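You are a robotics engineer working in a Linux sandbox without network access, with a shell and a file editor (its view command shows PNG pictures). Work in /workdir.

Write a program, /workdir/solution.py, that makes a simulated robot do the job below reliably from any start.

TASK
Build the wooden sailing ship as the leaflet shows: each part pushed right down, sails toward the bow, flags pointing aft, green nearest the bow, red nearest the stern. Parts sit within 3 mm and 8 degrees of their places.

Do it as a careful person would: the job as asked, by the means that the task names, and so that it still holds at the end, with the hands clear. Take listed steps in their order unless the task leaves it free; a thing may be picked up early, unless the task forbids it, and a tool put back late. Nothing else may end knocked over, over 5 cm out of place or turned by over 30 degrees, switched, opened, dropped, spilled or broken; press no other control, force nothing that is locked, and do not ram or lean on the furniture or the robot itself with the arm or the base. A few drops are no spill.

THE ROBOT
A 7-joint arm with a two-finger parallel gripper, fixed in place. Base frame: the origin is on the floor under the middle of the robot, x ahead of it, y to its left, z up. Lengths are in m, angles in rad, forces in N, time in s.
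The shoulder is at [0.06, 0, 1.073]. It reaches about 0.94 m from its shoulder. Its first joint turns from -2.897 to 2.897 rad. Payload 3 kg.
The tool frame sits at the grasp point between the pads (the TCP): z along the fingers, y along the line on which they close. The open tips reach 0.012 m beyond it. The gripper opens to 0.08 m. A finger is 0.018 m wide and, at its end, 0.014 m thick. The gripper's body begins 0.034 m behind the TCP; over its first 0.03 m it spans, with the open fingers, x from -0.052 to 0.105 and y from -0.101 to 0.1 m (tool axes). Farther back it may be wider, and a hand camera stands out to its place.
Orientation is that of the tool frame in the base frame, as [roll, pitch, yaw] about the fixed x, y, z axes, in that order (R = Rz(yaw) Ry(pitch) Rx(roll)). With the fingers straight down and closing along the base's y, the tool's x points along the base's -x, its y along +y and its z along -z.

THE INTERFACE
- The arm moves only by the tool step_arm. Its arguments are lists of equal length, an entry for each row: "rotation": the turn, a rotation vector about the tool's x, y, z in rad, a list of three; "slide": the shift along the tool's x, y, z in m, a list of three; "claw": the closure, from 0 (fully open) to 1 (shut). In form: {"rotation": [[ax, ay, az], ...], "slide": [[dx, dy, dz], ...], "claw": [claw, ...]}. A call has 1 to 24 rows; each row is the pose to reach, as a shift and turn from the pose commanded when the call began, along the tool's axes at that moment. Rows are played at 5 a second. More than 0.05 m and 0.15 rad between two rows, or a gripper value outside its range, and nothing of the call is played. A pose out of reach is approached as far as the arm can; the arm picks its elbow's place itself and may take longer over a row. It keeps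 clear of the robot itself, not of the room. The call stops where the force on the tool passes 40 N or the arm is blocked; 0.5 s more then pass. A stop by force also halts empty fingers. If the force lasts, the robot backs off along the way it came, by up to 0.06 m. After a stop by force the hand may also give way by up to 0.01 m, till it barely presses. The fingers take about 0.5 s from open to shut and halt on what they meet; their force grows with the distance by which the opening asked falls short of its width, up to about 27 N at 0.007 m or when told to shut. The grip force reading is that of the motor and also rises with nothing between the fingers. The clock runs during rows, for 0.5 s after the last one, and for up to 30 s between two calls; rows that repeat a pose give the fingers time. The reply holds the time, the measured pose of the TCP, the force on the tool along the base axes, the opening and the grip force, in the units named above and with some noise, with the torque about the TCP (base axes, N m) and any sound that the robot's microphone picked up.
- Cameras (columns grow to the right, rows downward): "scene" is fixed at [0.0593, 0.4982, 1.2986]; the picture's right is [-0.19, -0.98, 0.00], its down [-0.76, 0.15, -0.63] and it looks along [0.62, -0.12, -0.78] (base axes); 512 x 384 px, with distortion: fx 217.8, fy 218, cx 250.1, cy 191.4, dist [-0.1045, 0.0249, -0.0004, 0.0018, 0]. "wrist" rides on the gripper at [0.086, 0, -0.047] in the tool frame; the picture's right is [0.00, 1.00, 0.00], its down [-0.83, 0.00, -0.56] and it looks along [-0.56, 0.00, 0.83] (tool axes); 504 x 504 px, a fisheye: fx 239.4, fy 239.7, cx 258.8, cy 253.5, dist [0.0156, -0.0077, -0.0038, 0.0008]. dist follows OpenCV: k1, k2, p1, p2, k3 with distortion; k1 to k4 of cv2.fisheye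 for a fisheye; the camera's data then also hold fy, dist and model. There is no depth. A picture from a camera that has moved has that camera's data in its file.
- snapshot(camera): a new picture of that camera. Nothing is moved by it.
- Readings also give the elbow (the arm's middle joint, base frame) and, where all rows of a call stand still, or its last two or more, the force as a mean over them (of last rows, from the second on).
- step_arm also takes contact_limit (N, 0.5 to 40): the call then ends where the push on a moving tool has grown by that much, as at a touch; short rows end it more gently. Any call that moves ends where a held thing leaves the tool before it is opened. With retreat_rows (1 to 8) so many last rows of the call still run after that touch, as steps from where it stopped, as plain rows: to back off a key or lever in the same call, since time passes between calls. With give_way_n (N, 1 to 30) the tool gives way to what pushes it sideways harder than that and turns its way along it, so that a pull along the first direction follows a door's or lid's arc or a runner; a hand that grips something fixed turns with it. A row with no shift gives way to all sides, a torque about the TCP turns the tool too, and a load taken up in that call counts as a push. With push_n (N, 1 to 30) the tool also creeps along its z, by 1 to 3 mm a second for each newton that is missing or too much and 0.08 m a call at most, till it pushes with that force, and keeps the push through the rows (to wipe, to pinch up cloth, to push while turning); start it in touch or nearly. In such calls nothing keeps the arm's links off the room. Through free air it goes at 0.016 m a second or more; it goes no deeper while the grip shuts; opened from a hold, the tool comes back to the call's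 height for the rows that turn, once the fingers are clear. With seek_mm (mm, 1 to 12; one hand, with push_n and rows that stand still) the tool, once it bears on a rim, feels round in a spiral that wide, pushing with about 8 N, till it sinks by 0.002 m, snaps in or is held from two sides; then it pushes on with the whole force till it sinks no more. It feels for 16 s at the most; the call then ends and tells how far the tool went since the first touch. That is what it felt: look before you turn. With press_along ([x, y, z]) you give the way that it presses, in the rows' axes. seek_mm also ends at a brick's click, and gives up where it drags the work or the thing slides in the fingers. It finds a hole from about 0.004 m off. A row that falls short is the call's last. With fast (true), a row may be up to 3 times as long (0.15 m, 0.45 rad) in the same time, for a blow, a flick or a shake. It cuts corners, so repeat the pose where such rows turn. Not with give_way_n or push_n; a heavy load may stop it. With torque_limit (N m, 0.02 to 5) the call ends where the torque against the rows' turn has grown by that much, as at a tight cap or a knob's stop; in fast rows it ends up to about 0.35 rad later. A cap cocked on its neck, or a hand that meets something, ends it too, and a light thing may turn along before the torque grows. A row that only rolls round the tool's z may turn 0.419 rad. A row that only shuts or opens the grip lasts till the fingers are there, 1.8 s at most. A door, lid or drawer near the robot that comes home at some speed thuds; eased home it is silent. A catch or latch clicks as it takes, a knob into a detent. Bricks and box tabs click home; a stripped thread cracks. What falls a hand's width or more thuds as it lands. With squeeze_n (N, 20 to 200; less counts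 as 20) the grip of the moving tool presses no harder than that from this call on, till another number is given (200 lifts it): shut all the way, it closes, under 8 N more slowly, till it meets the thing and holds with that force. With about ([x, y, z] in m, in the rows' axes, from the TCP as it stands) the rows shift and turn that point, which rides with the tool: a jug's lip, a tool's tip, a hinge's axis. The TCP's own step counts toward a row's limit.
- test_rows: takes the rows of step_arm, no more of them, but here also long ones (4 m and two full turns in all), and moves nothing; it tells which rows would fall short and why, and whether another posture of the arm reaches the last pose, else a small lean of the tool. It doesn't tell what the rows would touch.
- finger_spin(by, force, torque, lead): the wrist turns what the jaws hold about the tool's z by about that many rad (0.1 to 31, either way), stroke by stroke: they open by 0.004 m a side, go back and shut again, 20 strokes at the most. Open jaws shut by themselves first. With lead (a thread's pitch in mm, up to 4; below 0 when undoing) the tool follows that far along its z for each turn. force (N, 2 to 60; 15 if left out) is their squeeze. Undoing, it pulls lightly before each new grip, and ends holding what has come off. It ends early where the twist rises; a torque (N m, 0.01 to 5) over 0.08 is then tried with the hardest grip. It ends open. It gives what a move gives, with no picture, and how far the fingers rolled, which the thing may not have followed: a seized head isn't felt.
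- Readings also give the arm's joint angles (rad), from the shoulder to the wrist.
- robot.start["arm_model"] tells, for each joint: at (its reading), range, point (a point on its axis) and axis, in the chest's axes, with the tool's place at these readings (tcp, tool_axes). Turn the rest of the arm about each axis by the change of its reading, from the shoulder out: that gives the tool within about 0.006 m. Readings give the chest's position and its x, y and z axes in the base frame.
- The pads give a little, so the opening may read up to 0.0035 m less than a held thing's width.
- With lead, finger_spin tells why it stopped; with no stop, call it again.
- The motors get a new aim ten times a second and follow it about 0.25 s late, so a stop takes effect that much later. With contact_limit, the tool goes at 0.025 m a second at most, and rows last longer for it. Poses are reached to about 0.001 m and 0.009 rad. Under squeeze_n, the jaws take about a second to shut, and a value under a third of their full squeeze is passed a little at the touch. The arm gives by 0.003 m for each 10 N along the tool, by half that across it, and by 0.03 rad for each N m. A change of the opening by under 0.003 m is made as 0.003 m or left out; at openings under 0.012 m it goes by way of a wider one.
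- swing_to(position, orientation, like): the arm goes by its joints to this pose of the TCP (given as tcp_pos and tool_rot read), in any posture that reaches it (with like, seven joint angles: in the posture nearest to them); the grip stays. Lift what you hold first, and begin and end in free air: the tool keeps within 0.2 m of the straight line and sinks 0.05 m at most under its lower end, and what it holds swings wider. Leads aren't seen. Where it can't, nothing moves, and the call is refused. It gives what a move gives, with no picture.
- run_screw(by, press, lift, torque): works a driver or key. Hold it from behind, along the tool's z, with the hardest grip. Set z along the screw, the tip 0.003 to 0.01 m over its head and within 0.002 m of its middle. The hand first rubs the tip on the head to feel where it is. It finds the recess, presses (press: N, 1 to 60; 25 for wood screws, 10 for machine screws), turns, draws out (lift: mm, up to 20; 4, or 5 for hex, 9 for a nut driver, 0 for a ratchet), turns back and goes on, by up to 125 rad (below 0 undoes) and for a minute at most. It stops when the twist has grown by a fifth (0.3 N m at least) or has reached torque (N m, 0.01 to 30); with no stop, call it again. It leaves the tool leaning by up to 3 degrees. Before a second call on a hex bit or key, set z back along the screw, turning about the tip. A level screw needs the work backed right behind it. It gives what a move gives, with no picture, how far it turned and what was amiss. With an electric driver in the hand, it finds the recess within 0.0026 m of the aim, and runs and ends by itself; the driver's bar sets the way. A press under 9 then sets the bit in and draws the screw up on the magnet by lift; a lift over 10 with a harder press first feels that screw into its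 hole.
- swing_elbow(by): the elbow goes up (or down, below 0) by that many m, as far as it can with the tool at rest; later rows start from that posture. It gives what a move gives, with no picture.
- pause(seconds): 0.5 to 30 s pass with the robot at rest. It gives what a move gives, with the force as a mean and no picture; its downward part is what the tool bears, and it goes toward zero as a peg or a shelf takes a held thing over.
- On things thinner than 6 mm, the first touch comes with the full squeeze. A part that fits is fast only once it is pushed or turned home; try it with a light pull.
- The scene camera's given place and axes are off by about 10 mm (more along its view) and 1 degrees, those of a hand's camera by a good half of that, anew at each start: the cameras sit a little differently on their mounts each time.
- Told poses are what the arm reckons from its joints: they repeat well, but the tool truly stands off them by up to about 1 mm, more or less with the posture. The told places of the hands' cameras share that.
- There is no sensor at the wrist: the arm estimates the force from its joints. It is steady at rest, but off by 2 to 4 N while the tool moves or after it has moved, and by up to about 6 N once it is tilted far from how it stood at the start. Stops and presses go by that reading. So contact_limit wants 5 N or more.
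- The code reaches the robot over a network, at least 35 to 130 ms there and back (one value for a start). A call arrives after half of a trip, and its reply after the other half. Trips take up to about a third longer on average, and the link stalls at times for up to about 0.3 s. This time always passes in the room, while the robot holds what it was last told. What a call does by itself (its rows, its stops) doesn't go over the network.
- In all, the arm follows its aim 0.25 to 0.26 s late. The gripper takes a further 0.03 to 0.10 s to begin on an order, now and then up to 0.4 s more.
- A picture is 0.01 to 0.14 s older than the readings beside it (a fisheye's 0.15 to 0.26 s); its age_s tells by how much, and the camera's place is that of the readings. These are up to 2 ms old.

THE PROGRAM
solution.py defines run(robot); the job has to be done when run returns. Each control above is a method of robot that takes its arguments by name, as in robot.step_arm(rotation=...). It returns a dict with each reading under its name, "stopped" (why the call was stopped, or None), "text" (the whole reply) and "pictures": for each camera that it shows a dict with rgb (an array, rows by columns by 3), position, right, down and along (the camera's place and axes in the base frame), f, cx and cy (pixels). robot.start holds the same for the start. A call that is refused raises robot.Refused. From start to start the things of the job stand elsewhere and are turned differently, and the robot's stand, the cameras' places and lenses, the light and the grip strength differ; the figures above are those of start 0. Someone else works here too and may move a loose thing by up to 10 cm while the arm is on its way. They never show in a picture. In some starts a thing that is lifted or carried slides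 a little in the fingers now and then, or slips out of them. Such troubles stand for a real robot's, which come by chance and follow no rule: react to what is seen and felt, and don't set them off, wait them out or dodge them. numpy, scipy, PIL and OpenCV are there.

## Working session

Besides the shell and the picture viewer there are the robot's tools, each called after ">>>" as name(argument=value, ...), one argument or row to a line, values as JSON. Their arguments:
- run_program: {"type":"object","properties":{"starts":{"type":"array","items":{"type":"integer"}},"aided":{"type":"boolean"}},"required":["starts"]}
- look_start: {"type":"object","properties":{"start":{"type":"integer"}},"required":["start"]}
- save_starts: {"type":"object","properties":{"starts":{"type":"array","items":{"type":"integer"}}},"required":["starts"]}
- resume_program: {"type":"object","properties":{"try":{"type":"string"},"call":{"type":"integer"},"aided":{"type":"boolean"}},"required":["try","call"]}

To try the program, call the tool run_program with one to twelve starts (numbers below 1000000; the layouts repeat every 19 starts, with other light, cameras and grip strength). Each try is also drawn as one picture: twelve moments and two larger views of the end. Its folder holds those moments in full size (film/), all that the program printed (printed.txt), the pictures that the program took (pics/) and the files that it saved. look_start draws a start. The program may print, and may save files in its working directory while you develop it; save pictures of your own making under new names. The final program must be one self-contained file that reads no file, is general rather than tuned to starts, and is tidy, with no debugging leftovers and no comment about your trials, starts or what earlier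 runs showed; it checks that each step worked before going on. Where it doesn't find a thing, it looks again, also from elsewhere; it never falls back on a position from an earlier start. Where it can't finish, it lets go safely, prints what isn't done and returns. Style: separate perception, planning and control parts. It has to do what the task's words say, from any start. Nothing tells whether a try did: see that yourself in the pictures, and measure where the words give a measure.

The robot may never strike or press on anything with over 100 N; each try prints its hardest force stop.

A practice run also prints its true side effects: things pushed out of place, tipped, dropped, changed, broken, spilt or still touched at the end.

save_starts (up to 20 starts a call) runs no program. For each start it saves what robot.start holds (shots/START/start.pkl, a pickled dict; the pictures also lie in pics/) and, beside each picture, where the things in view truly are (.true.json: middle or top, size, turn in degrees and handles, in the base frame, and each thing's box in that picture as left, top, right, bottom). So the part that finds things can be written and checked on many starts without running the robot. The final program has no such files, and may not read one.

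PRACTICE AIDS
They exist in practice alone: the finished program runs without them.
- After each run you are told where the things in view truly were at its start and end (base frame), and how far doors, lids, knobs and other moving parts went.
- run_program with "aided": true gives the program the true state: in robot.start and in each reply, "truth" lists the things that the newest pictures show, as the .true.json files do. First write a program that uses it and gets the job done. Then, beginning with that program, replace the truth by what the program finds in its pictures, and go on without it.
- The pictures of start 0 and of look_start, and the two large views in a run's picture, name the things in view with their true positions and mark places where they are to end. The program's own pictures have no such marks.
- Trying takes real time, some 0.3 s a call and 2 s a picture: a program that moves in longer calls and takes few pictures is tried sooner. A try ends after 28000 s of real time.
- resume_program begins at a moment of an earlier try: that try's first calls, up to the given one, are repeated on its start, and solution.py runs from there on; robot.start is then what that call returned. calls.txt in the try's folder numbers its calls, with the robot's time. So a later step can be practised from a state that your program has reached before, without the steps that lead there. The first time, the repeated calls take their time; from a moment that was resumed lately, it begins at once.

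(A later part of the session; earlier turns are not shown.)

```bash
cd /workdir && cat src/a_geom.py src/b_shape.py
```

```text
import collections
import contextlib
import functools
import itertools

import cv2
import numpy as np
from scipy import ndimage
from scipy.spatial import ConvexHull, cKDTree
from scipy.spatial.transform import Rotation

# =============================================================================
# Geometry. Poses are 4 x 4 matrices, lengths are in metres.
# =============================================================================

MM = 1e-3
DEG = np.pi / 180
EX, EY, EZ = np.eye(3)
TOOL_DOWN = np.diag([-1.0, 1.0, -1.0])


def unit(v):
    v = np.asarray(v, float)
    return v / (np.linalg.norm(v, axis=-1, keepdims=True) + 1e-12)


def turn(vector):
    return Rotation.from_rotvec(vector).as_matrix()


def turn_vector(matrix):
    return Rotation.from_matrix(matrix).as_rotvec()


def pose(rotation=None, position=(0, 0, 0)):
    T = np.eye(4)
    if rotation is not None:
        T[:3, :3] = rotation
    T[:3, 3] = position
    return T


def inverse(T):
    return np.linalg.inv(T)


def apply(T, points):
    return np.asarray(points) @ T[:3, :3].T + T[:3, 3]


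def shifted(T, offset):
    return pose(T[:3, :3], T[:3, 3] + offset)


def nudged(T, twist, pivot=None):
    """T shifted by twist[:3] and turned by twist[3:] about pivot, all in the outer frame."""
    pivot = T[:3, 3] if pivot is None else pivot
    R = turn(twist[3:])
    return pose(R @ T[:3, :3], R @ (T[:3, 3] - pivot) + pivot + twist[:3])


def gap(A, B):
    """Distance and angle between two poses."""
    return np.linalg.norm(A[:3, 3] - B[:3, 3]), np.linalg.norm(turn_vector(A[:3, :3].T @ B[:3, :3]))


def between(A, B, share):
    spin = turn_vector(B[:3, :3] @ A[:3, :3].T)
    return nudged(A, share * np.r_[B[:3, 3] - A[:3, 3], spin])


def heading(v):
    return np.arctan2(v[1], v[0])


def level(angle):
    return np.array([np.cos(angle), np.sin(angle), 0.0])


def angle_between(a, b):
    return np.arccos(np.clip(np.sum(unit(a) * unit(b), axis=-1), -1, 1))


def aligning(a, b):
    """The smallest rotation that takes direction a to direction b."""
    axis = np.cross(unit(a), unit(b))
    if np.linalg.norm(axis) < 1e-8:
        axis = np.cross(a, EY if abs(unit(a)[1]) < 0.9 else EX)
    return turn(unit(axis) * angle_between(a, b))


# =============================================================================
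# Shapes: every thing is a union of convex solids
# =============================================================================

class Solid:
    """A convex solid, lofted through rings of corner points that are given in mm."""

    def __init__(self, rings, material, outlined=True, mark=False):
        rings = np.asarray(rings, float) * MM
        self.material, self.outlined, self.mark = material, outlined, mark
        self.corners = rings.reshape(-1, 3)
        index = np.arange(len(self.corners)).reshape(rings.shape[:2])
        following = np.roll(index, -1, 1)
        sides = np.stack([index[:-1], following[:-1], following[1:], index[1:]], -1).reshape(-1, 4)
        self.faces = [index[0], index[-1], *sides]
        normals, middles = [], []
        for face in self.faces:
            ring = self.corners[face] - self.corners[face].mean(0)
            normal = unit(np.cross(ring, np.roll(ring, -1, 0)).sum(0) / MM ** 2)
            middles.append(self.corners[face].mean(0))
            normals.append(normal * np.sign(normal @ (middles[-1] - self.corners.mean(0))))
        self.normals = np.array(normals)
        self.offsets = np.sum(self.normals * middles, 1)

    def edges(self):
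        """Both ends of each edge and the normals of its two faces."""
        faces_of = {}
        for k, face in enumerate(self.faces):
            for ends in zip(face, np.roll(face, -1)):
                faces_of.setdefault(tuple(sorted(ends)), []).append(k)
        return [(*self.corners[list(ends)], *self.normals[faces]) for ends, faces in faces_of.items()]

    def wire(self):
        """Points along all edges."""
        return np.concatenate([np.linspace(a, b, int(np.linalg.norm(b - a) / 0.01) + 2) for a, b, _, _ in self.edges()])

    def skin(self, spacing, rng):
        """Points spread over the surface, and their normals."""
        points, normals = [], []
        for face, normal in zip(self.faces, self.normals):
            first, *others = self.corners[face]
            for b, c in zip(others, others[1:]):
                count = int(np.linalg.norm(np.cross(b - first, c - first)) / 2 / spacing ** 2 + rng.random())
                uv = (rng.random(2) + np.outer(np.arange(count), (0.7548777, 0.5698403))) % 1
                uv = np.where(uv.sum(1, keepdims=True) > 1, 1 - uv, uv)
                points.append(first + uv @ np.array([b - first, c - first]))
                normals.append(np.tile(normal, (count, 1)))
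        return np.concatenate(points), np.concatenate(normals)


def rectangle(x0, x1, y0, y1, z):
    return [(x0, y0, z), (x1, y0, z), (x1, y1, z), (x0, y1, z)]


def extents(*given):
    """Pairs of ends, from pairs of ends or widths about zero."""
    return np.array([e if np.ndim(e) else (-e / 2, e / 2) for e in given], float)


def box(x, y, z, material, **options):
    (x0, x1), (y0, y1), (z0, z1) = extents(x, y, z)
    return Solid([rectangle(x0, x1, y0, y1, z0), rectangle(x0, x1, y0, y1, z1)], material, **options)


def peg(x, y, widths, heights, material, **options):
    """An upright square bar with these widths at these heights."""
    rings = [rectangle(x - w / 2, x + w / 2, y - w / 2, y + w / 2, z) for w, z in zip(widths, heights)]
    return Solid(rings, material, **options)


def rod(a, b, radius, material, end_radius=None, sides=12, **options):
    axis = unit(np.subtract(b, a))
    u = unit(np.cross(axis, EX if abs(axis[0]) < 0.9 else EY))
    angles = np.arange(sides) * 2 * np.pi / sides
    circle = (np.outer(np.cos(angles), u) + np.outer(np.sin(angles), np.cross(axis, u))) * (1 + 1.6 / sides ** 2)
    return Solid([a + radius * circle, b + (end_radius or radius) * circle], material, **options)


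def mirrored(half, z):
    """A level ring from its port half."""
    return [(x, y, z) for x, y in half] + [(x, -y, z) for x, y in half[::-1] if y > 0]


class Shape:
    """Solids with points along their edges and on their surface.

    Marks (holes, windows) are only seen and hide nothing; hems are further lines that show as edges;
    guards are further points to keep clear of.
    """

    def __init__(self, solids, spacing=1.5 * MM, hems=(), guards=()):
        self.solids, self.spacing, self.guards = solids, spacing, np.reshape(guards, (-1, 3)) * MM
        bulk = [s for s in solids if not s.mark]
        self.normals = np.concatenate([s.normals for s in bulk]).astype(np.float32)
        self.offsets = np.concatenate([s.offsets for s in bulk]).astype(np.float32)
        self.firsts = np.cumsum([0] + [len(s.offsets) for s in bulk[:-1]])
        self.corners = np.concatenate([s.corners for s in bulk])
        self.outmost = self.corners[ConvexHull(self.corners).vertices]
        self.middle, self.size = (self.corners.min(0) + self.corners.max(0)) / 2, np.ptp(self.corners, axis=0)
        self.radius = np.linalg.norm(self.corners - self.middle, axis=1).max()
        self._sample_edges(hems)
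        self._sample_skin()

    def _sample_edges(self, hems):
        edges = [edge for solid in self.solids if solid.outlined for edge in solid.edges()]
        edges += [(a, b, EZ, -EZ) for hem in hems for a, b in itertools.pairwise(np.array(hem) * MM)]
        rows = []
        for a, b, left, right in edges:
            length = np.linalg.norm(b - a)
            if length > 0.8 * MM:
                count = max(1, int(length / self.spacing + 0.37))
                rows += [(a + (b - a) * (k + 0.5) / count, unit(b - a), left, right) for k in range(count)]
        rows = np.array(rows).reshape(-1, 4, 3)
        self.edge_points, self.edge_tangents, self.edge_left, self.edge_right = rows.transpose(1, 0, 2)
        self.edge_sharp = np.sum(self.edge_left * self.edge_right, 1) < 0.6

    def _sample_skin(self):
        rng = np.random.default_rng(0)
        skins = [s.skin(self.spacing, rng) for s in self.solids]
        points, normals = (np.concatenate(x) for x in zip(*skins))
        materials = np.repeat([s.material for s in self.solids], [len(p) for p, _ in skins])
        outside = self.clearance(points + 0.1 * MM * normals) > 0
        for solid in self.solids:
            if solid.mark:
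                under = (points @ solid.normals.T - solid.offsets).max(1) < 0.3 * MM
                outside &= ~under | (materials == solid.material)
        order = rng.permutation(np.flatnonzero(outside))
        self.skin_points, self.skin_normals, self.skin_materials = points[order], normals[order], materials[order]

    def rough(self):
        """Corners, edges and skin, thinned out to points about 3 mm apart."""
        points = np.concatenate([self.guards, self.corners, self.edge_points, self.skin_points])
        return points[np.unique(np.round(points / (3 * MM)), axis=0, return_index=True)[1]]

    def clearance(self, points):
        """A lower bound of each point's distance to the shape; negative inside."""
        heights = self.normals @ points.astype(np.float32).T - self.offsets[:, None]
        return np.maximum.reduceat(heights, self.firsts).min(0)

    def hides(self, eye, points, grow=0.0):
        """Whether the shape, grown by so much, stands between the eye and each point."""
        rays = eye - points
        share = np.clip(np.sum((self.middle - points) * rays, 1) / np.sum(rays * rays, 1), 0, 1)
        near = np.linalg.norm(points + share[:, None] * rays - self.middle, axis=1) < self.radius + 2 * abs(grow)
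        hidden = np.zeros(len(points), bool)
        if near.any():
            start = self.normals @ points[near].astype(np.float32).T - self.offsets[:, None] - np.float32(grow)
            rate = self.normals @ rays[near].astype(np.float32).T
            rate[rate == 0] = 1e-9
            crossing = -start / rate
            enter = np.maximum.reduceat(np.where(rate < 0, crossing, 0), self.firsts)
            leave = np.minimum.reduceat(np.where(rate > 0, crossing, 1), self.firsts)
            hidden[near] = (np.maximum(enter, 0) < np.minimum(leave, 1)).any(0)
        return hidden


class Body:
    """A shape at a pose."""

    def __init__(self, shape, at):
        self.shape, self.pose = shape, at

    @property
    def middle(self):
        return apply(self.pose, self.shape.middle)

    @property
    def skin(self):
        return apply(self.pose, self.shape.skin_points)

    @property
    def lowest(self):
        return apply(self.pose, self.shape.outmost)[:, 2].min()

    def clearance(self, points):
        return self.shape.clearance(apply(inverse(self.pose), points))

    def hides(self, eye, points, grow=0.0):
        back = inverse(self.pose)
        return self.shape.hides(apply(back, eye), apply(back, points), grow)
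```

```bash
cd /workdir && cat src/b2_parts.py src/b3_kinds.py
```

```text
# =============================================================================
# The kit and the hand (mm). A part's origin is the foot of its socket or tenon, its x points to the bow.
# =============================================================================

BENCH, PINE, TEAK, CLOTH, DARK, YELLOW, RED, GREEN, GREY = range(9)
BENCH_Z = 0.74
DECK = 70
CLOTH_X = 14.5 * MM  # where a sail's cloth bears when it lies on it
MAST_X = (100, 0, -95)
RAIL = [(-191.3, 35.1), (-150, 41.4), (-95, 46.3), (-20, 48.7), (50, 47.6), (100, 42.6), (140, 33.5), (170, 20), (202, 1.5)]


def stud(x, y, foot, top, material=TEAK):
    """The kit's square peg with its bevelled end."""
    return peg(x, y, (8, 8, 5.7), (foot, top - 2, top), material)


def hole(x, width, z):
    return peg(x, 0, (width, width), (z - 0.05, z + 0.05), DARK, mark=True)


def hull_shape():
    deck = np.array(mirrored(RAIL, DECK)) * (0.995, 0.98, 1)
    plank = deck - 0.5 * EZ
    solids = [Solid([deck * (0.85, 0.4, 0.3), deck * (0.97, 0.93, 0.65), plank], DARK, outlined=False),
              Solid([plank, deck], PINE, outlined=False),
              box((-126, 136), 86, (0, 12), DARK, outlined=False),
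              box((-110, 120), 30, (12, 25), DARK, outlined=False),
              rod((165, 0, 71.5), (245.5, 0, 97.7), 4, TEAK, 2.6)]
    solids += [stud(x, y, DECK, DECK + 8) for x, y in ((-170, 0), (-138, 0), (-58, 0), (-38, 0), (52, 24), (52, -24))]
    solids += [hole(x, 8.2, DECK) for x in MAST_X]
    rail = mirrored(RAIL, DECK + 1.4)
    return Shape(solids, 3 * MM, [rail + rail[:1]])


def cabin_shape():
    return Shape([box(56, 53.6, (0, 26.6), GREY), box(59.6, 57.5, (26.6, 30), TEAK), stud(12, 0, 30, 38)], 2 * MM)


def boat_shape():
    rim = np.array(mirrored([(-29.3, 0), (-20.7, 8.5), (-9, 11.3), (9, 11.3), (20.7, 8.5), (29.3, 0)], 17))
    well = rim * (0.84, 0.72, 1)
    thwarts = [box((x - 2.1, x + 2.1), 15.4, (17, 17.4), PINE, mark=True) for x in (-11, 0, 11)]
    return Shape([Solid([rim * (0.8, 0.58, 0), rim - 1.5 * EZ, rim * (0.98, 0.95, 1)], TEAK),
                  Solid([well - 0.05 * EZ, well + 0.05 * EZ], GREY, mark=True, outlined=False), *thwarts])


def helm_shape():
    spokes = 9.5 * np.exp(1j * np.arange(9) * np.pi / 4)
    wheel = [rod((0, a.real, 25.4 + a.imag), (0, b.real, 25.4 + b.imag), 1.2, YELLOW, sides=4, outlined=False)
             for a, b in [*itertools.pairwise(spokes), *zip(1.26 * spokes[:4], 1.26 * spokes[4:8])]]
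    rim = [(0, 10.5 * np.sin(a), 25.4 + 10.5 * np.cos(a)) for a in np.linspace(-2.4, 2.4, 13)]
    return Shape([box(15.7, 15.7, (0, 13.9), DARK), *wheel], MM, [rim])


def cannon_shape():
    return Shape([box(16.2, 21.5, (0, 11.6), DARK), rod((0, 10.4, 15.7), (0, -20, 17.8), 4.1, YELLOW, 3.5)], MM)


def mast_shape(length):
    collar = length - 26
    return Shape([peg(0, 0, (5.7, 8, 8), (0, 2, 14.5), TEAK), rod((0, 0, 14.5), (0, 0, 17), 7.6, DARK),
                  rod((0, 0, 17), (0, 0, collar - 4), 5.9, TEAK), rod((0, 0, collar - 4), (0, 0, collar), 7.6, DARK),
                  stud(0, 0, collar, length)])


def topmast_shape():
    return Shape([rod((0, 0, 0), (0, 0, 17.9), 13.6, DARK, sides=16), rod((0, 0, 17.9), (0, 0, 58), 5.4, TEAK),
                  rod((0, 0, 58), (0, 0, 62), 7.4, DARK), stud(0, 0, 62, 87)])


def sail_shape(yard, head, foot, drop):
    def cloth(down, across):
        belly = (1 - across ** 2) * (20 * down - 16.8 * down ** 2)
        return 12.1 + 11.5 * down - 5.9 * down ** 2 + belly, across * (head + down * (foot - head)), 6 - down * (6 + drop)

    solids = [box((-16.9, 7.9), 17.8, (0, 12), TEAK), hole(0, 8.8, 12), hole(0, 8.8, 0),
              rod((11, -yard, 7), (11, yard, 7), 2.95, TEAK)]
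    for (top, low), (left, right) in itertools.product(((0, 0.45), (0.45, 0.98)), ((-0.98, -0.4), (-0.4, 0.4), (0.4, 0.98))):
        patch = np.array([cloth(top, left), cloth(top, right), cloth(low, right), cloth(low, left)])
        solids.append(Solid([patch - 0.4 * EX, patch + 0.4 * EX], CLOTH, outlined=False))
    side = (0.08, 0.3, 0.55, 0.8)
    hem = [cloth(d, -1) for d in side] + [cloth(1, a) for a in np.linspace(-1, 1, 7)] + [cloth(d, 1) for d in side[::-1]]
    flat = [(13.5, y, z) for y in np.linspace(-foot, foot, 31) for z in np.linspace(-drop, 0, 11)]
    return Shape(solids, 2 * MM, [hem], flat)


def flag_shape(colour):
    pennant = Solid([[(-1, y, 19), (-1, y, 35.6), (-27.2, y, 27.5)] for y in (-0.4, 0.4)], colour)
    return Shape([box(14.7, 14.7, (0, 15.7), colour), rod((0, 0, 15.7), (0, 0, 35.8), 1.6, GREY, sides=8), pennant], MM)


def sail_rack_shape(seat):
    posts = [box((x - 6.8, x + 6.8), 13.6, (11, seat), PINE) for x in (-55, 0, 55)]
    pins = [peg(x, 0, (7.2, 7.2, 5.2), (seat, seat + 8, seat + 10), PINE) for x in (-55, 0, 55)]
    return Shape([box((-80, 88), 59.5, (0, 11), PINE), *posts, *pins], 3 * MM)


def mast_rack_shape():
    return Shape([box(149.8, 49.7, (0, 21.5), PINE)], 3 * MM)


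def leaflet_shape():
    """The leaflet with its stand; its origin is the middle of its foot, and it leans back along y."""
    return Shape([Solid([rectangle(-225, 225, -4, 180, 0), rectangle(-225, 225, 156, 180, 298)], GREY)], 10 * MM)


def finger_shape():
    """The finger on the tool's +y side; the face of its pad is at y = 0."""
    return Shape([box(17.8, (0, 13.6), (-8, 11), DARK),
                  Solid([rectangle(-9, 9, 7, 14, -6.5), rectangle(-10.5, 10.5, 15, 25.5, -23)], GREY),
                  box(21, (10, 25.5), (-36, -23), GREY)])


def palm_shape():
    """The gripper's body, its camera and the wrist's last link."""
    return Shape([Solid([rectangle(-21, 21, -102, 102, -34), rectangle(-32, 32, -104, 104, -108)], GREY),
                  box((-53, -25), 38, (-82, -44), DARK), box((70, 106), 40, (-84, -60), DARK),
                  Solid([rectangle(70, 106, -20, 20, -60), rectangle(78, 97, -20, 20, -47)], DARK),
                  Solid([rectangle(74, 80, -8, 8, -62), rectangle(25, 80, -8, 8, -100)], DARK),
                  rod((0, 0, -108), (0, 0, -165), 46, GREY), box(66, (-95, 98), (-152, -108), GREY)], 10 * MM)


FINGER = finger_shape()
PALM = palm_shape()
PALM_FRONT = Shape(PALM.solids[:1], 20 * MM)


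def fingers_at(tool, opening):
    return [Body(FINGER, tool @ pose(turn(EZ * side)) @ pose(None, EY * opening / 2)) for side in (0, np.pi)]




class Kind:
    """A kind of thing, of which the kit has count.

    alike: turns about its z, in degrees, after which it looks much the same.
    pinches: boxes whose faces the pads can hold, each with the axes along which they may close.
    ends: further such boxes, which do only to shift the part.
    slots: for what stays on the bench, the kinds that it holds and their places in mm.
    """

    def __init__(self, name, shape, count, alike=(), pinches=(), ends=(), slots=None):
        self.name, self.shape, self.count, self.alike = name, shape, count, alike
        self.pinches, self.ends, self.slots = pinches, ends, slots
        self.centre = np.average(shape.skin_points, 0, np.where(shape.skin_materials == CLOTH, 0.09, 1))
        firm = np.concatenate([np.minimum(s.corners, (CLOTH_X, 1, 1)) if s.material == CLOTH else s.corners
                               for s in shape.solids if not s.mark])
        self.firm = firm[ConvexHull(firm).vertices]
        self.rests = self.resting_poses() if slots is None else [(np.eye(4), 1.0)]

    def resting_poses(self):
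        """The poses in which it stays on a level top at z = 0, each with the tilt that would topple it."""
        rests = []
        for *outward, offset in ConvexHull(self.firm).equations:
            if all(T[2, :3] @ outward > -0.998 for T, _ in rests):
                T = pose(aligning(outward, -EZ), -offset * EZ)
                corners, (x, y, height) = apply(T, self.firm), apply(T, self.centre)
                support = ConvexHull(corners[corners[:, 2] < 0.7 * MM, :2], qhull_options="QJ")
                margin = -(support.equations @ (x, y, 1)).max()
                if margin > 0:
                    rests.append((shifted(T, (-x, -y, 0)), np.arctan2(margin, height)))
        return rests


def sail_ends(head, yard, drop):
    """The ends of the yard and the foot of the cloth."""
    return [((8, 14), sorted((side * head, side * yard)), (4, 10), "xz") for side in (-1, 1)] + [((6, 23), 30, (-drop, 12 - drop), "x")]


QUARTERS, ROUND = (90, 180, 270), (-30, 30)
HUB = [((-16.9, 7.9), 17.8, (0, 12), "y")]
CABIN = Kind("cabin", cabin_shape(), 1, QUARTERS, [(59.6, 57.5, (19, 30), "xy"), (56, 53.6, (0, 30), "z")])
BOAT = Kind("lifeboat", boat_shape(), 1, (), [(18, 22.6, (8, 17), "y")], [(58.6, 9, (8, 17), "x")])
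HELM = Kind("helm", helm_shape(), 1, (90,), [(15.7, 15.7, (0, 13.9), "xy")], [(7, 24, (19, 31), "y"), (3, 18, (20, 35), "x")])
CANNON = Kind("cannon", cannon_shape(), 2, (180,), [(16.2, 21.5, (0, 11.6), "xy")], [(8, (-20, 10.7), (11, 21), "y"), (8, (-12, 10), (12, 19), "x")])
SHORT_MAST = Kind("short mast", mast_shape(112), 2, ROUND, [(8, 8, (86, 110), "xy")])
LONG_MAST = Kind("long mast", mast_shape(132), 1, ROUND, [(8, 8, (106, 130), "xy")])
LARGE_SAIL = Kind("large sail", sail_shape(63.8, 55, 61.8, 38.2), 3, (), HUB, sail_ends(55, 63.8, 38.2))
TOPMAST = Kind("topmast", topmast_shape(), 3, ROUND, [(8, 8, (62, 85), "xy")])
SMALL_SAIL = Kind("small sail", sail_shape(47.8, 40.3, 45.4, 29.3), 3, (), HUB, sail_ends(40.3, 47.8, 29.3))
FLAGS = [Kind(f"{name} flag", flag_shape(colour), 1, QUARTERS, [(14.7, 14.7, (0, 15.7), "xy")], [((-9, 2), 3.4, (21, 35), "y")])
         for name, colour in (("green", GREEN), ("yellow", YELLOW), ("red", RED))]
PARTS = [CABIN, BOAT, HELM, CANNON, SHORT_MAST, LONG_MAST, LARGE_SAIL, TOPMAST, SMALL_SAIL, *FLAGS]
SAILS = [LARGE_SAIL, SMALL_SAIL]
HULL = Kind("hull", hull_shape(), 1, slots=[])
LEAFLET = Kind("leaflet", leaflet_shape(), 1, slots=[])
RACKS = [Kind("mast rack", mast_rack_shape(), 1, slots=[(k, (x, 0, 7)) for k in (SHORT_MAST, LONG_MAST) for x in (-50, 0, 50)]),
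         *(Kind(f"rack of the {k.name}s", sail_rack_shape(seat), 1, (180,), slots=[(k, (x, 0, seat)) for x in (-55, 0, 55)])
           for k, seat in ((LARGE_SAIL, 58.9), (SMALL_SAIL, 48.9)))]
SIBLINGS = {a: b for pair in ((SHORT_MAST, LONG_MAST), SAILS, RACKS[1:]) for a, b in itertools.permutations(pair)}


class Thing(Body):
    """A thing of the kit, where it is believed to be."""

    def __init__(self, kind, at):
        super().__init__(kind.shape, at)
        self.kind, self.merit = kind, 0.0


class Seat:
    """A part's place on the hull or on the part in another seat (mm), and the turns (degrees) in which it may sit there.

    depth is the way that it slides from the first touch until it is right down.
    """

    def __init__(self, kind, where, place, turns, depth, base=None):
        self.kind, self.name, self.depth, self.base = kind, f"{kind.name} {where}".strip(), depth * MM, base
        self.place = np.multiply(place, MM) + (base.place if base else 0)
        self.poses = [pose(turn(EZ * angle * DEG), self.place) for angle in turns]


def leaflet_steps():
    """The seats in the order of the leaflet's steps; within a step the order is free."""
    any_turn, stations = (0, *QUARTERS), ("at the bow", "in the middle", "at the stern")
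    cabin = Seat(CABIN, "", (-154, 0, DECK), (0,), 8)
    masts = [Seat(kind, where, (x, 0, DECK - 15), any_turn, 15)
             for kind, where, x in zip((SHORT_MAST, LONG_MAST, SHORT_MAST), stations, MAST_X)]
    collars = [mast.kind.shape.size[2] / MM - 26 for mast in masts]
    topmasts = [Seat(TOPMAST, where, (0, 0, z + 12), any_turn, 14, mast) for where, z, mast in zip(stations, collars, masts)]
    return [[cabin],
            [Seat(BOAT, "", (-48, 0, DECK), (0, 180), 8), Seat(HELM, "", (12, 0, 30), (0, 180), 8, cabin)],
            [Seat(CANNON, "to starboard", (52, -24, DECK), (0,), 8), Seat(CANNON, "to port", (52, 24, DECK), (180,), 8)],
            masts,
            [Seat(LARGE_SAIL, where, (0, 0, z), (0,), 26, mast) for where, z, mast in zip(stations, collars, masts)],
            topmasts,
            [Seat(SMALL_SAIL, where, (0, 0, 62), (0,), 25, topmast) for where, topmast in zip(stations, topmasts)],
            [Seat(flag, "", (0, 0, 74), (0,), 13, topmast) for flag, topmast in zip(FLAGS, topmasts)]]


STEPS = leaflet_steps()
```

```bash
cd /workdir && cat src/f_kin.py src/g_grasp.py
```

```text
# =============================================================================
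# Planning: the arm's postures
# =============================================================================

class Kinematics:
    """Forward and inverse kinematics of the arm, for many poses at once."""

    def __init__(self, start):
        model = start["arm_model"]
        chest = pose(np.array(start["chest axes"]).T, start["chest position"])
        self.zero = np.array(model["at"])
        self.low, self.high = np.array(model["range"]).T
        self.low[3] = max(self.low[3], 0.55)  # the elbow is straight a little below this
        self.points = apply(chest, model["point"])
        self.axes = unit(np.array(model["axis"]) @ chest[:3, :3].T)
        axes = Rotation.from_matrix(np.array(model["tool_axes"]).T).as_matrix()
        self.tool = chest @ pose(axes, model["tcp"])
        self.shoulder = self.points[0]

    def forward(self, joints):
        """Tool poses, and the points and axes of the joints, for rows of joint angles."""
        count = len(joints)
        R, t = np.tile(np.eye(3), (count, 1, 1)), np.zeros((count, 3))
        points, axes = np.empty((count, 7, 3)), np.empty((count, 7, 3))
        for j in range(7):
            points[:, j], axes[:, j] = R @ self.points[j] + t, R @ self.axes[j]
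            K = np.cross(np.eye(3), self.axes[j])
            angle = (joints[:, j] - self.zero[j])[:, None, None]
            R = R @ (np.eye(3) + np.sin(angle) * K + (1 - np.cos(angle)) * (K @ K))
            t = points[:, j] - R @ self.points[j]
        tools = np.tile(np.eye(4), (count, 1, 1))
        tools[:, :3, :3], tools[:, :3, 3] = R @ self.tool[:3, :3], R @ self.tool[:3, 3] + t
        return tools, points, axes

    def links(self, joints):
        """Middles of balls that cover the wrist and the forearm, which bulges out along the sixth joint's axis."""
        _, points, axes = self.forward(joints)
        elbow, wrist, last = points[:, 3], points[:, 4], points[:, 6]
        forearm = [wrist + share * (elbow - wrist) + bulge * axes[:, 5]
                   for share, bulge in ((0, 0), (0, 0.065), (0.17, 0.055), (0.34, 0.045), (0.52, 0.015), (0.7, 0), (0.9, 0))]
        return np.stack([last, (last + wrist) / 2, *forearm], 1)

    def strain(self, joints):
        """A cost for postures near the ends of the joints' ranges or with the arm stretched."""
        spare = np.minimum(joints - self.low, self.high - joints)
        return np.sum(np.clip(1 - spare / 0.35, 0, 1) ** 2, 1) * 2

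    def elbow_sag(self, joints):
        """How much lower the elbow is than in the natural posture for the same pose of the tool."""
        natural = self.solve(self.forward(joints[None])[0], joints)[0][0]
        elbows = self.forward(np.array([natural, joints]))[1][:, 3, 2]
        return elbows[0] - elbows[1]

    def natural(self, targets):
        """A rough elbow-up posture for each target."""
        wrist = targets[:, :3, 3] - 0.2 * targets[:, :3, 2] - self.shoulder
        azimuth = np.arctan2(wrist[:, 1], wrist[:, 0])
        joints = np.tile([0.0, 0.3, 0.0, 1.8, 0.0, 1.2, 0.0], (len(targets), 1))
        R = targets[:, :3, :3]
        yaw = np.arctan2(-R[:, 1, 0] - R[:, 0, 1], R[:, 1, 1] - R[:, 0, 0])
        middle = (self.low[6] + self.high[6]) / 2
        joints[:, 0] = azimuth
        joints[:, 6] = (azimuth - yaw - middle + np.pi) % (2 * np.pi) - np.pi + middle
        return joints

    def solve(self, targets, seeds=None, margin=0.1, steps=32):
        """Joint angles for the targets, and whether each is reached with that margin to the joints' ends."""
        targets = np.asarray(targets)
        rest = self.natural(targets)
        low, high = self.low + margin, self.high - margin
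        q = np.clip(rest if seeds is None else np.broadcast_to(seeds, rest.shape), low, high)
        for step in range(steps + 1):
            tools, points, axes = self.forward(q)
            spin = turn_vector(targets[:, :3, :3] @ tools[:, :3, :3].transpose(0, 2, 1))
            error = np.concatenate([targets[:, :3, 3] - tools[:, :3, 3], 0.3 * spin], 1)
            if step == steps:
                break
            J = np.concatenate([np.cross(axes, tools[:, None, :3, 3] - points), 0.3 * axes], 2).transpose(0, 2, 1)
            wish = np.zeros_like(q)
            if step < steps - 10:
                wish[:, 2] = -0.2 * q[:, 2]
                wish += np.maximum(low + 0.3 - q, 0) * 0.4 - np.maximum(q - high + 0.3, 0) * 0.4
            free = np.ones_like(q)
            for _ in range(2):
                Jf = J * free[:, None]
                rhs = error - (Jf @ wish[..., None])[..., 0]
                gain = np.linalg.solve(Jf @ Jf.transpose(0, 2, 1) + 3e-4 * np.eye(6), rhs[..., None])
                move = (Jf.transpose(0, 2, 1) @ gain)[..., 0] + wish * free
                free = free * ~(((q <= low) & (move < 0)) | ((q >= high) & (move > 0)))
            move *= np.minimum(1, 0.4 / (np.abs(move).max(1, keepdims=True) + 1e-9))
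            q = np.clip(q + move, low, high)
        return q, np.linalg.norm(error, axis=1) < 1.5 * MM


# =============================================================================
# Planning: grasps
# =============================================================================

MOST_TILT = 56 * DEG
FINGER_TIP = 11.5 * MM
PAD_GAP = 4.5 * MM
MOVE_COST = 3.0  # what it costs to put a part down and take it anew; a cost of 1 is a slight risk


def ramp(value, good, bad):
    """A cost that is 0 up to the good value and 1 at the bad one."""
    return np.maximum((value - good) / (bad - good), 0) ** 2


class Grasps:
    """Ways to hold a part: the tool's poses in the part's frame, the widths between the pads, and their costs."""

    def __init__(self, poses, widths, costs):
        self.poses, self.widths, self.costs = np.reshape(poses, (-1, 4, 4)), np.array(widths), np.array(costs)

    def __len__(self):
        return len(self.costs)

    def only(self, picks):
        return Grasps(self.poses[picks], self.widths[picks], self.costs[picks])


def pad_places(shape, block, axis, R, slack=0.0):
    """Good places for the TCP, with widths and costs, when the tool is turned by R and pinches this block along the axis.

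    slack tells how far the rest of the shape may stand out between the pads.
    """
    middle, size = block.mean(1), np.ptp(block, axis=1)
    width, first, second = size @ np.abs(R[:, 1]) + 2 * slack, (axis + 1) % 3, (axis + 2) % 3
    face = np.zeros((11, 11, 3))
    face[..., first], face[..., second] = np.meshgrid(*[np.linspace(-5, 5, 11) / 11 * size[k] for k in (first, second)])
    face, points = face.reshape(-1, 3) @ R, (shape.rough - middle) @ R
    beyond, finger = np.abs(points[:, 1]) - width / 2, PAD_GAP + 16 * MM + np.clip(-0.8 * points[:, 2] - 5 * MM, 0, 12 * MM)
    proud = np.r_[points[(beyond > 0.5 * MM) & (beyond < finger) & (np.abs(points[:, 0]) < 25 * MM)], [(1, 1, 1)]]
    sides, depths = (g.reshape(-1, 1) * MM for g in np.meshgrid(np.arange(-10, 11, 2), np.arange(-20, 4, 1.25)))
    touch = (np.abs(face[:, 0] - sides) < 8.9 * MM) & (np.abs(face[:, 2] - depths - 1.8 * MM) < 7.8 * MM)
    area = touch.mean(1) * size[first] * size[second] / MM ** 2 + 1e-6
    contact = touch @ face / np.maximum(touch.sum(1, keepdims=True), 1)
    finger_room = np.maximum(np.abs(proud[:, 0] - sides) - 9.5 * MM, proud[:, 2] - depths - FINGER_TIP).min(1)
    palm_room = points[:, 2].min() - depths[:, 0] + 34 * MM
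    lever = np.linalg.norm((middle + contact @ R.T)[:, :2], axis=1)
    off_pad = np.hypot(contact[:, 0] - sides[:, 0], contact[:, 2] - depths[:, 0] - 1.8 * MM)
    costs = ((60 / area) ** 2 + 0.3 * (np.minimum(lever, 15 * MM) / (10 * MM)) ** 2 + 0.5 * (off_pad / (10 * MM)) ** 2
             + np.clip(1 - finger_room / (4 * MM), 0, 9) ** 2 + np.clip(1 - palm_room / (10 * MM), 0, 9) ** 2)
    costs[(area < 35) | (finger_room < 1.2 * MM) | (palm_room < 3 * MM) | (width > 0.078 - 2 * PAD_GAP)] = np.inf
    table = costs.reshape(-1, 11)
    row, column = np.unravel_index(table.argmin(), table.shape)
    shallower = [r * 11 + table[r].argmin() for r in range(row + 1)]
    aside = [table[:, c].argmin() * 11 + c for c in (column - 4, column - 2, column + 2, column + 4) if 0 <= c < 11]
    return [(pose(R * flip, middle + R @ (sides[k, 0], 0, depths[k, 0])), width, costs[k])
            for k in shallower + aside if costs[k] < min(3, costs.min() + 1.5) for flip in ((1, 1, 1), (-1, -1, 1))]


def blocks(pinches):
    return [(extents(*block) * MM, "xyz".index(axis)) for *block, axes in pinches for axis in axes]


@functools.cache
def grasps_of(kind):
    """The grasps that hold the part squarely, by two flat faces."""
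    rows = []
    for (block, axis), angle in itertools.product(blocks(kind.pinches), np.arange(0, 360, 9)):
        R = turn(np.eye(3)[axis] * angle * DEG) @ np.roll(np.eye(3), axis - 1, 0)
        rows += pad_places(kind.shape, block, axis, R)
    return Grasps(*zip(*rows))


def rough_grasps(thing):
    """Grasps at any heading that will do to shift the part; the pads may take it askew or by its ends."""
    rows, kind = [(np.eye(4), 0, np.inf)], thing.kind
    for yaw, lean, roll in itertools.product(np.arange(0, 180, 10), np.arange(-45, 46, 15), (0, -13, 13)):
        R = thing.pose[:3, :3].T @ Rotation.from_euler("ZYX", (yaw, lean, roll), degrees=True).as_matrix() @ TOOL_DOWN
        for number, (block, axis) in enumerate(blocks(kind.pinches) + blocks(kind.ends)):
            skew = np.arccos(min(abs(R[axis, 1]), 1))
            if skew < 47 * DEG:
                swing = skew * np.linalg.norm(kind.firm - block.mean(1), axis=1).max()
                extra = (skew / (45 * DEG)) ** 2 + (swing / 0.035) ** 2 + abs(lean) * DEG * skew + abs(roll) / 20
                extra += 0.5 * (number >= len(blocks(kind.pinches)))
                places = pad_places(kind.shape, block, axis, R, min(5 * MM, 12 * MM * skew))
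                rows += [(T, width, cost + extra) for T, width, cost in places]
    grasps = Grasps(*zip(*rows))
    return grasps.only(np.isfinite(grasps.costs + posture_cost(thing.pose @ grasps.poses, grasps.widths)))


def squared(kind, at):
    """The pose in which the pads will hold the part: a round one that lies rolls until its peg is square between them."""
    if kind.alike != ROUND or abs(at[2, 2]) > 0.7:
        return at
    return at @ pose(turn(EZ * ((heading(at[2, :3]) + np.pi / 4) % (np.pi / 2) - np.pi / 4)))


def tilt_cost(tools):
    """The cost of leaning the tool; infinite where it leans too far."""
    tilts = np.arccos(np.clip(-tools[..., 2, 2], -1, 1))
    return np.where(tilts < MOST_TILT, (tilts / (42 * DEG)) ** 2, np.inf)


def hand_bottom(tools, widths):
    """The lowest height to which the hand reaches, less the room that it should keep."""
    up, height = tools[..., 2, :3], tools[..., 2, 3]
    tips = FINGER_TIP * -up[..., 2] + 9 * MM * np.abs(up[..., 0]) + (widths / 2 + PAD_GAP + 14 * MM) * np.abs(up[..., 1])
    return height + np.minimum(-tips - 1.2 * MM, (up @ PALM.outmost.T).min(-1) - 5 * MM)


def posture_cost(tools, widths):
    return np.where(hand_bottom(tools, widths) > BENCH_Z, tilt_cost(tools), np.inf)


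@functools.cache
def toppling(kind):
    """A table of the part's sides; for each, the rest that it comes to when let go with that side up, and how doubtful that is.

    A part that is nearly balanced may stay as it is.
    """
    steps = np.arange(3000) + 0.5
    heights, angles = 1 - steps / 1500, steps * np.pi * (3 - np.sqrt(5))
    ups = np.c_[np.sqrt(1 - heights ** 2)[:, None] * np.c_[np.cos(angles), np.sin(angles)], heights]
    arms, rolled, rests = kind.firm - kind.centre, ups, np.array([T[2, :3] for T, _ in kind.rests])
    for _ in range(150):
        foot = arms[(rolled @ arms.T).argmin(1)]
        lever = foot - rolled * np.sum(foot * rolled, 1, keepdims=True)
        rolled = unit(rolled + 1.5 * DEG * unit(lever) * (np.linalg.norm(lever, axis=1, keepdims=True) > 2 * MM))
    table, outcomes = cKDTree(ups), (rolled @ rests.T).argmax(1)
    return table, outcomes, angle_between(rolled[table.query(ups, 24)[1]], rests[outcomes, None]).max(1)


LEANING = np.array([pose(turn(EY * angle * DEG) @ TOOL_DOWN) for angle in range(-55, 56, 5)])


def lay_options(kind, grasps):
    """For each grasp and each lean of the tool: the part's height over the bench when it is let go, its rest and the cost."""
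    leaning = LEANING[:, :3, :3]
    ups = np.einsum("lk,gjk->glj", leaning[:, 2], grasps.poses[:, :3, :3])
    tools = np.zeros(ups.shape[:2] + (4, 4))
    tools[..., :3, :3], tools[..., 2, 3] = leaning, np.einsum("glj,gj->gl", ups, grasps.poses[:, :3, 3])
    heights = np.maximum(-(ups @ kind.firm.T).min(2), -hand_bottom(tools, grasps.widths[:, None]))
    table, outcomes, doubts = toppling(kind)
    nearest = table.query(ups)[1]
    rests, rest_rows = outcomes[nearest], np.array([T[2] for T, _ in kind.rests])
    fall = heights + ups @ kind.centre - (rest_rows @ (*kind.centre, 1))[rests]
    shaky = ramp(np.array([margin for _, margin in kind.rests]), 10 * DEG, 5 * DEG)
    costs = tilt_cost(tools) + fall / (10 * MM) + angle_between(ups, rest_rows[rests, :3]) + 6 * doubts[nearest] + shaky[rests]
    return heights, rests, np.where(fall < 0.025, costs, np.inf)


def come_to_rest(kind, at, rest):
    """The pose that a part takes when it topples from its pose into that rest."""
    R = aligning(at[:3, :3] @ rest[2, :3], EZ) @ at[:3, :3]
    return pose(R, (*(apply(at, kind.centre) - R @ kind.centre)[:2], BENCH_Z + rest[2, 3]))


@functools.lru_cache(30)
def makeshifts_at(kind, place):
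    grasps = rough_grasps(Thing(kind, np.frombuffer(place).reshape(4, 4)))
    return grasps, *lay_options(kind, grasps)[1:]


def makeshifts(thing):
    """The rough grasps for a part as it lies, with the rests that they lead to and the costs of that."""
    return makeshifts_at(thing.kind, thing.pose.tobytes())


def tipped_rest(kind, at):
    """For a sail that stands on the back of its hub, the number of the rest into which a push tips it; else None."""
    if kind in SAILS and at[2, 0] > 0.75 and at[2, 2] < 0.35:
        return np.argmax([T[2, :3] @ (1, 0, 1) for T, _ in kind.rests])
    return None


def tipping_push(sail):
    """The pose into which the sail is tipped, and paths of the shut fingers that do it, for the ways the tool may face and lean."""
    way, paths = unit(np.cross(sail.pose[:3, 1], EZ)), []
    spot = apply(sail.pose, np.multiply((8, 0, 12), MM)) - 7 * MM * EZ
    for lean, angle in itertools.product((0, 25 * DEG), np.arange(0, 360, 30) * DEG):
        R = turn(np.cross(EZ, way) * lean) @ turn(EZ * (heading(way) + angle)) @ TOOL_DOWN
        front = FINGER_TIP * R[:, 2] + way * (np.abs(level(angle)) @ (9, 13, 0)) * MM
        paths.append([pose(R, spot - front + way * step * MM) for step in (-8, 18)])
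    return come_to_rest(sail.kind, shifted(sail.pose, 0.015 * way), sail.kind.rests[tipped_rest(sail.kind, sail.pose)][0]), paths


@functools.cache
def regrasp_tables(kind):
    """The costs of taking the part from each rest with each grasp, and where each grasp can lay it at what cost."""
    grasps = grasps_of(kind)
    taking = [grasps.costs + posture_cost(squared(kind, shifted(T, BENCH_Z * EZ)) @ grasps.poses, grasps.widths)
              for T, _ in kind.rests]
    return np.array(taking), *lay_options(kind, grasps)[1:]


def regrasp_values(kind, finishing):
    """From the cost of finishing with each grasp: the cost from each rest on, and from each grasp on by way of a rest."""
    taking, rests, laying = regrasp_tables(kind)
    by_rest, tipped = np.inf, [tipped_rest(kind, T) for T, _ in kind.rests]
    for _ in range(4):
        from_rest = (taking + np.minimum(finishing, by_rest)).min(1)
        from_rest = np.minimum(from_rest, [np.inf if k is None else MOVE_COST + from_rest[k] for k in tipped])
        by_rest = (laying + from_rest[rests]).min(1) + MOVE_COST
    return from_rest, by_rest
```

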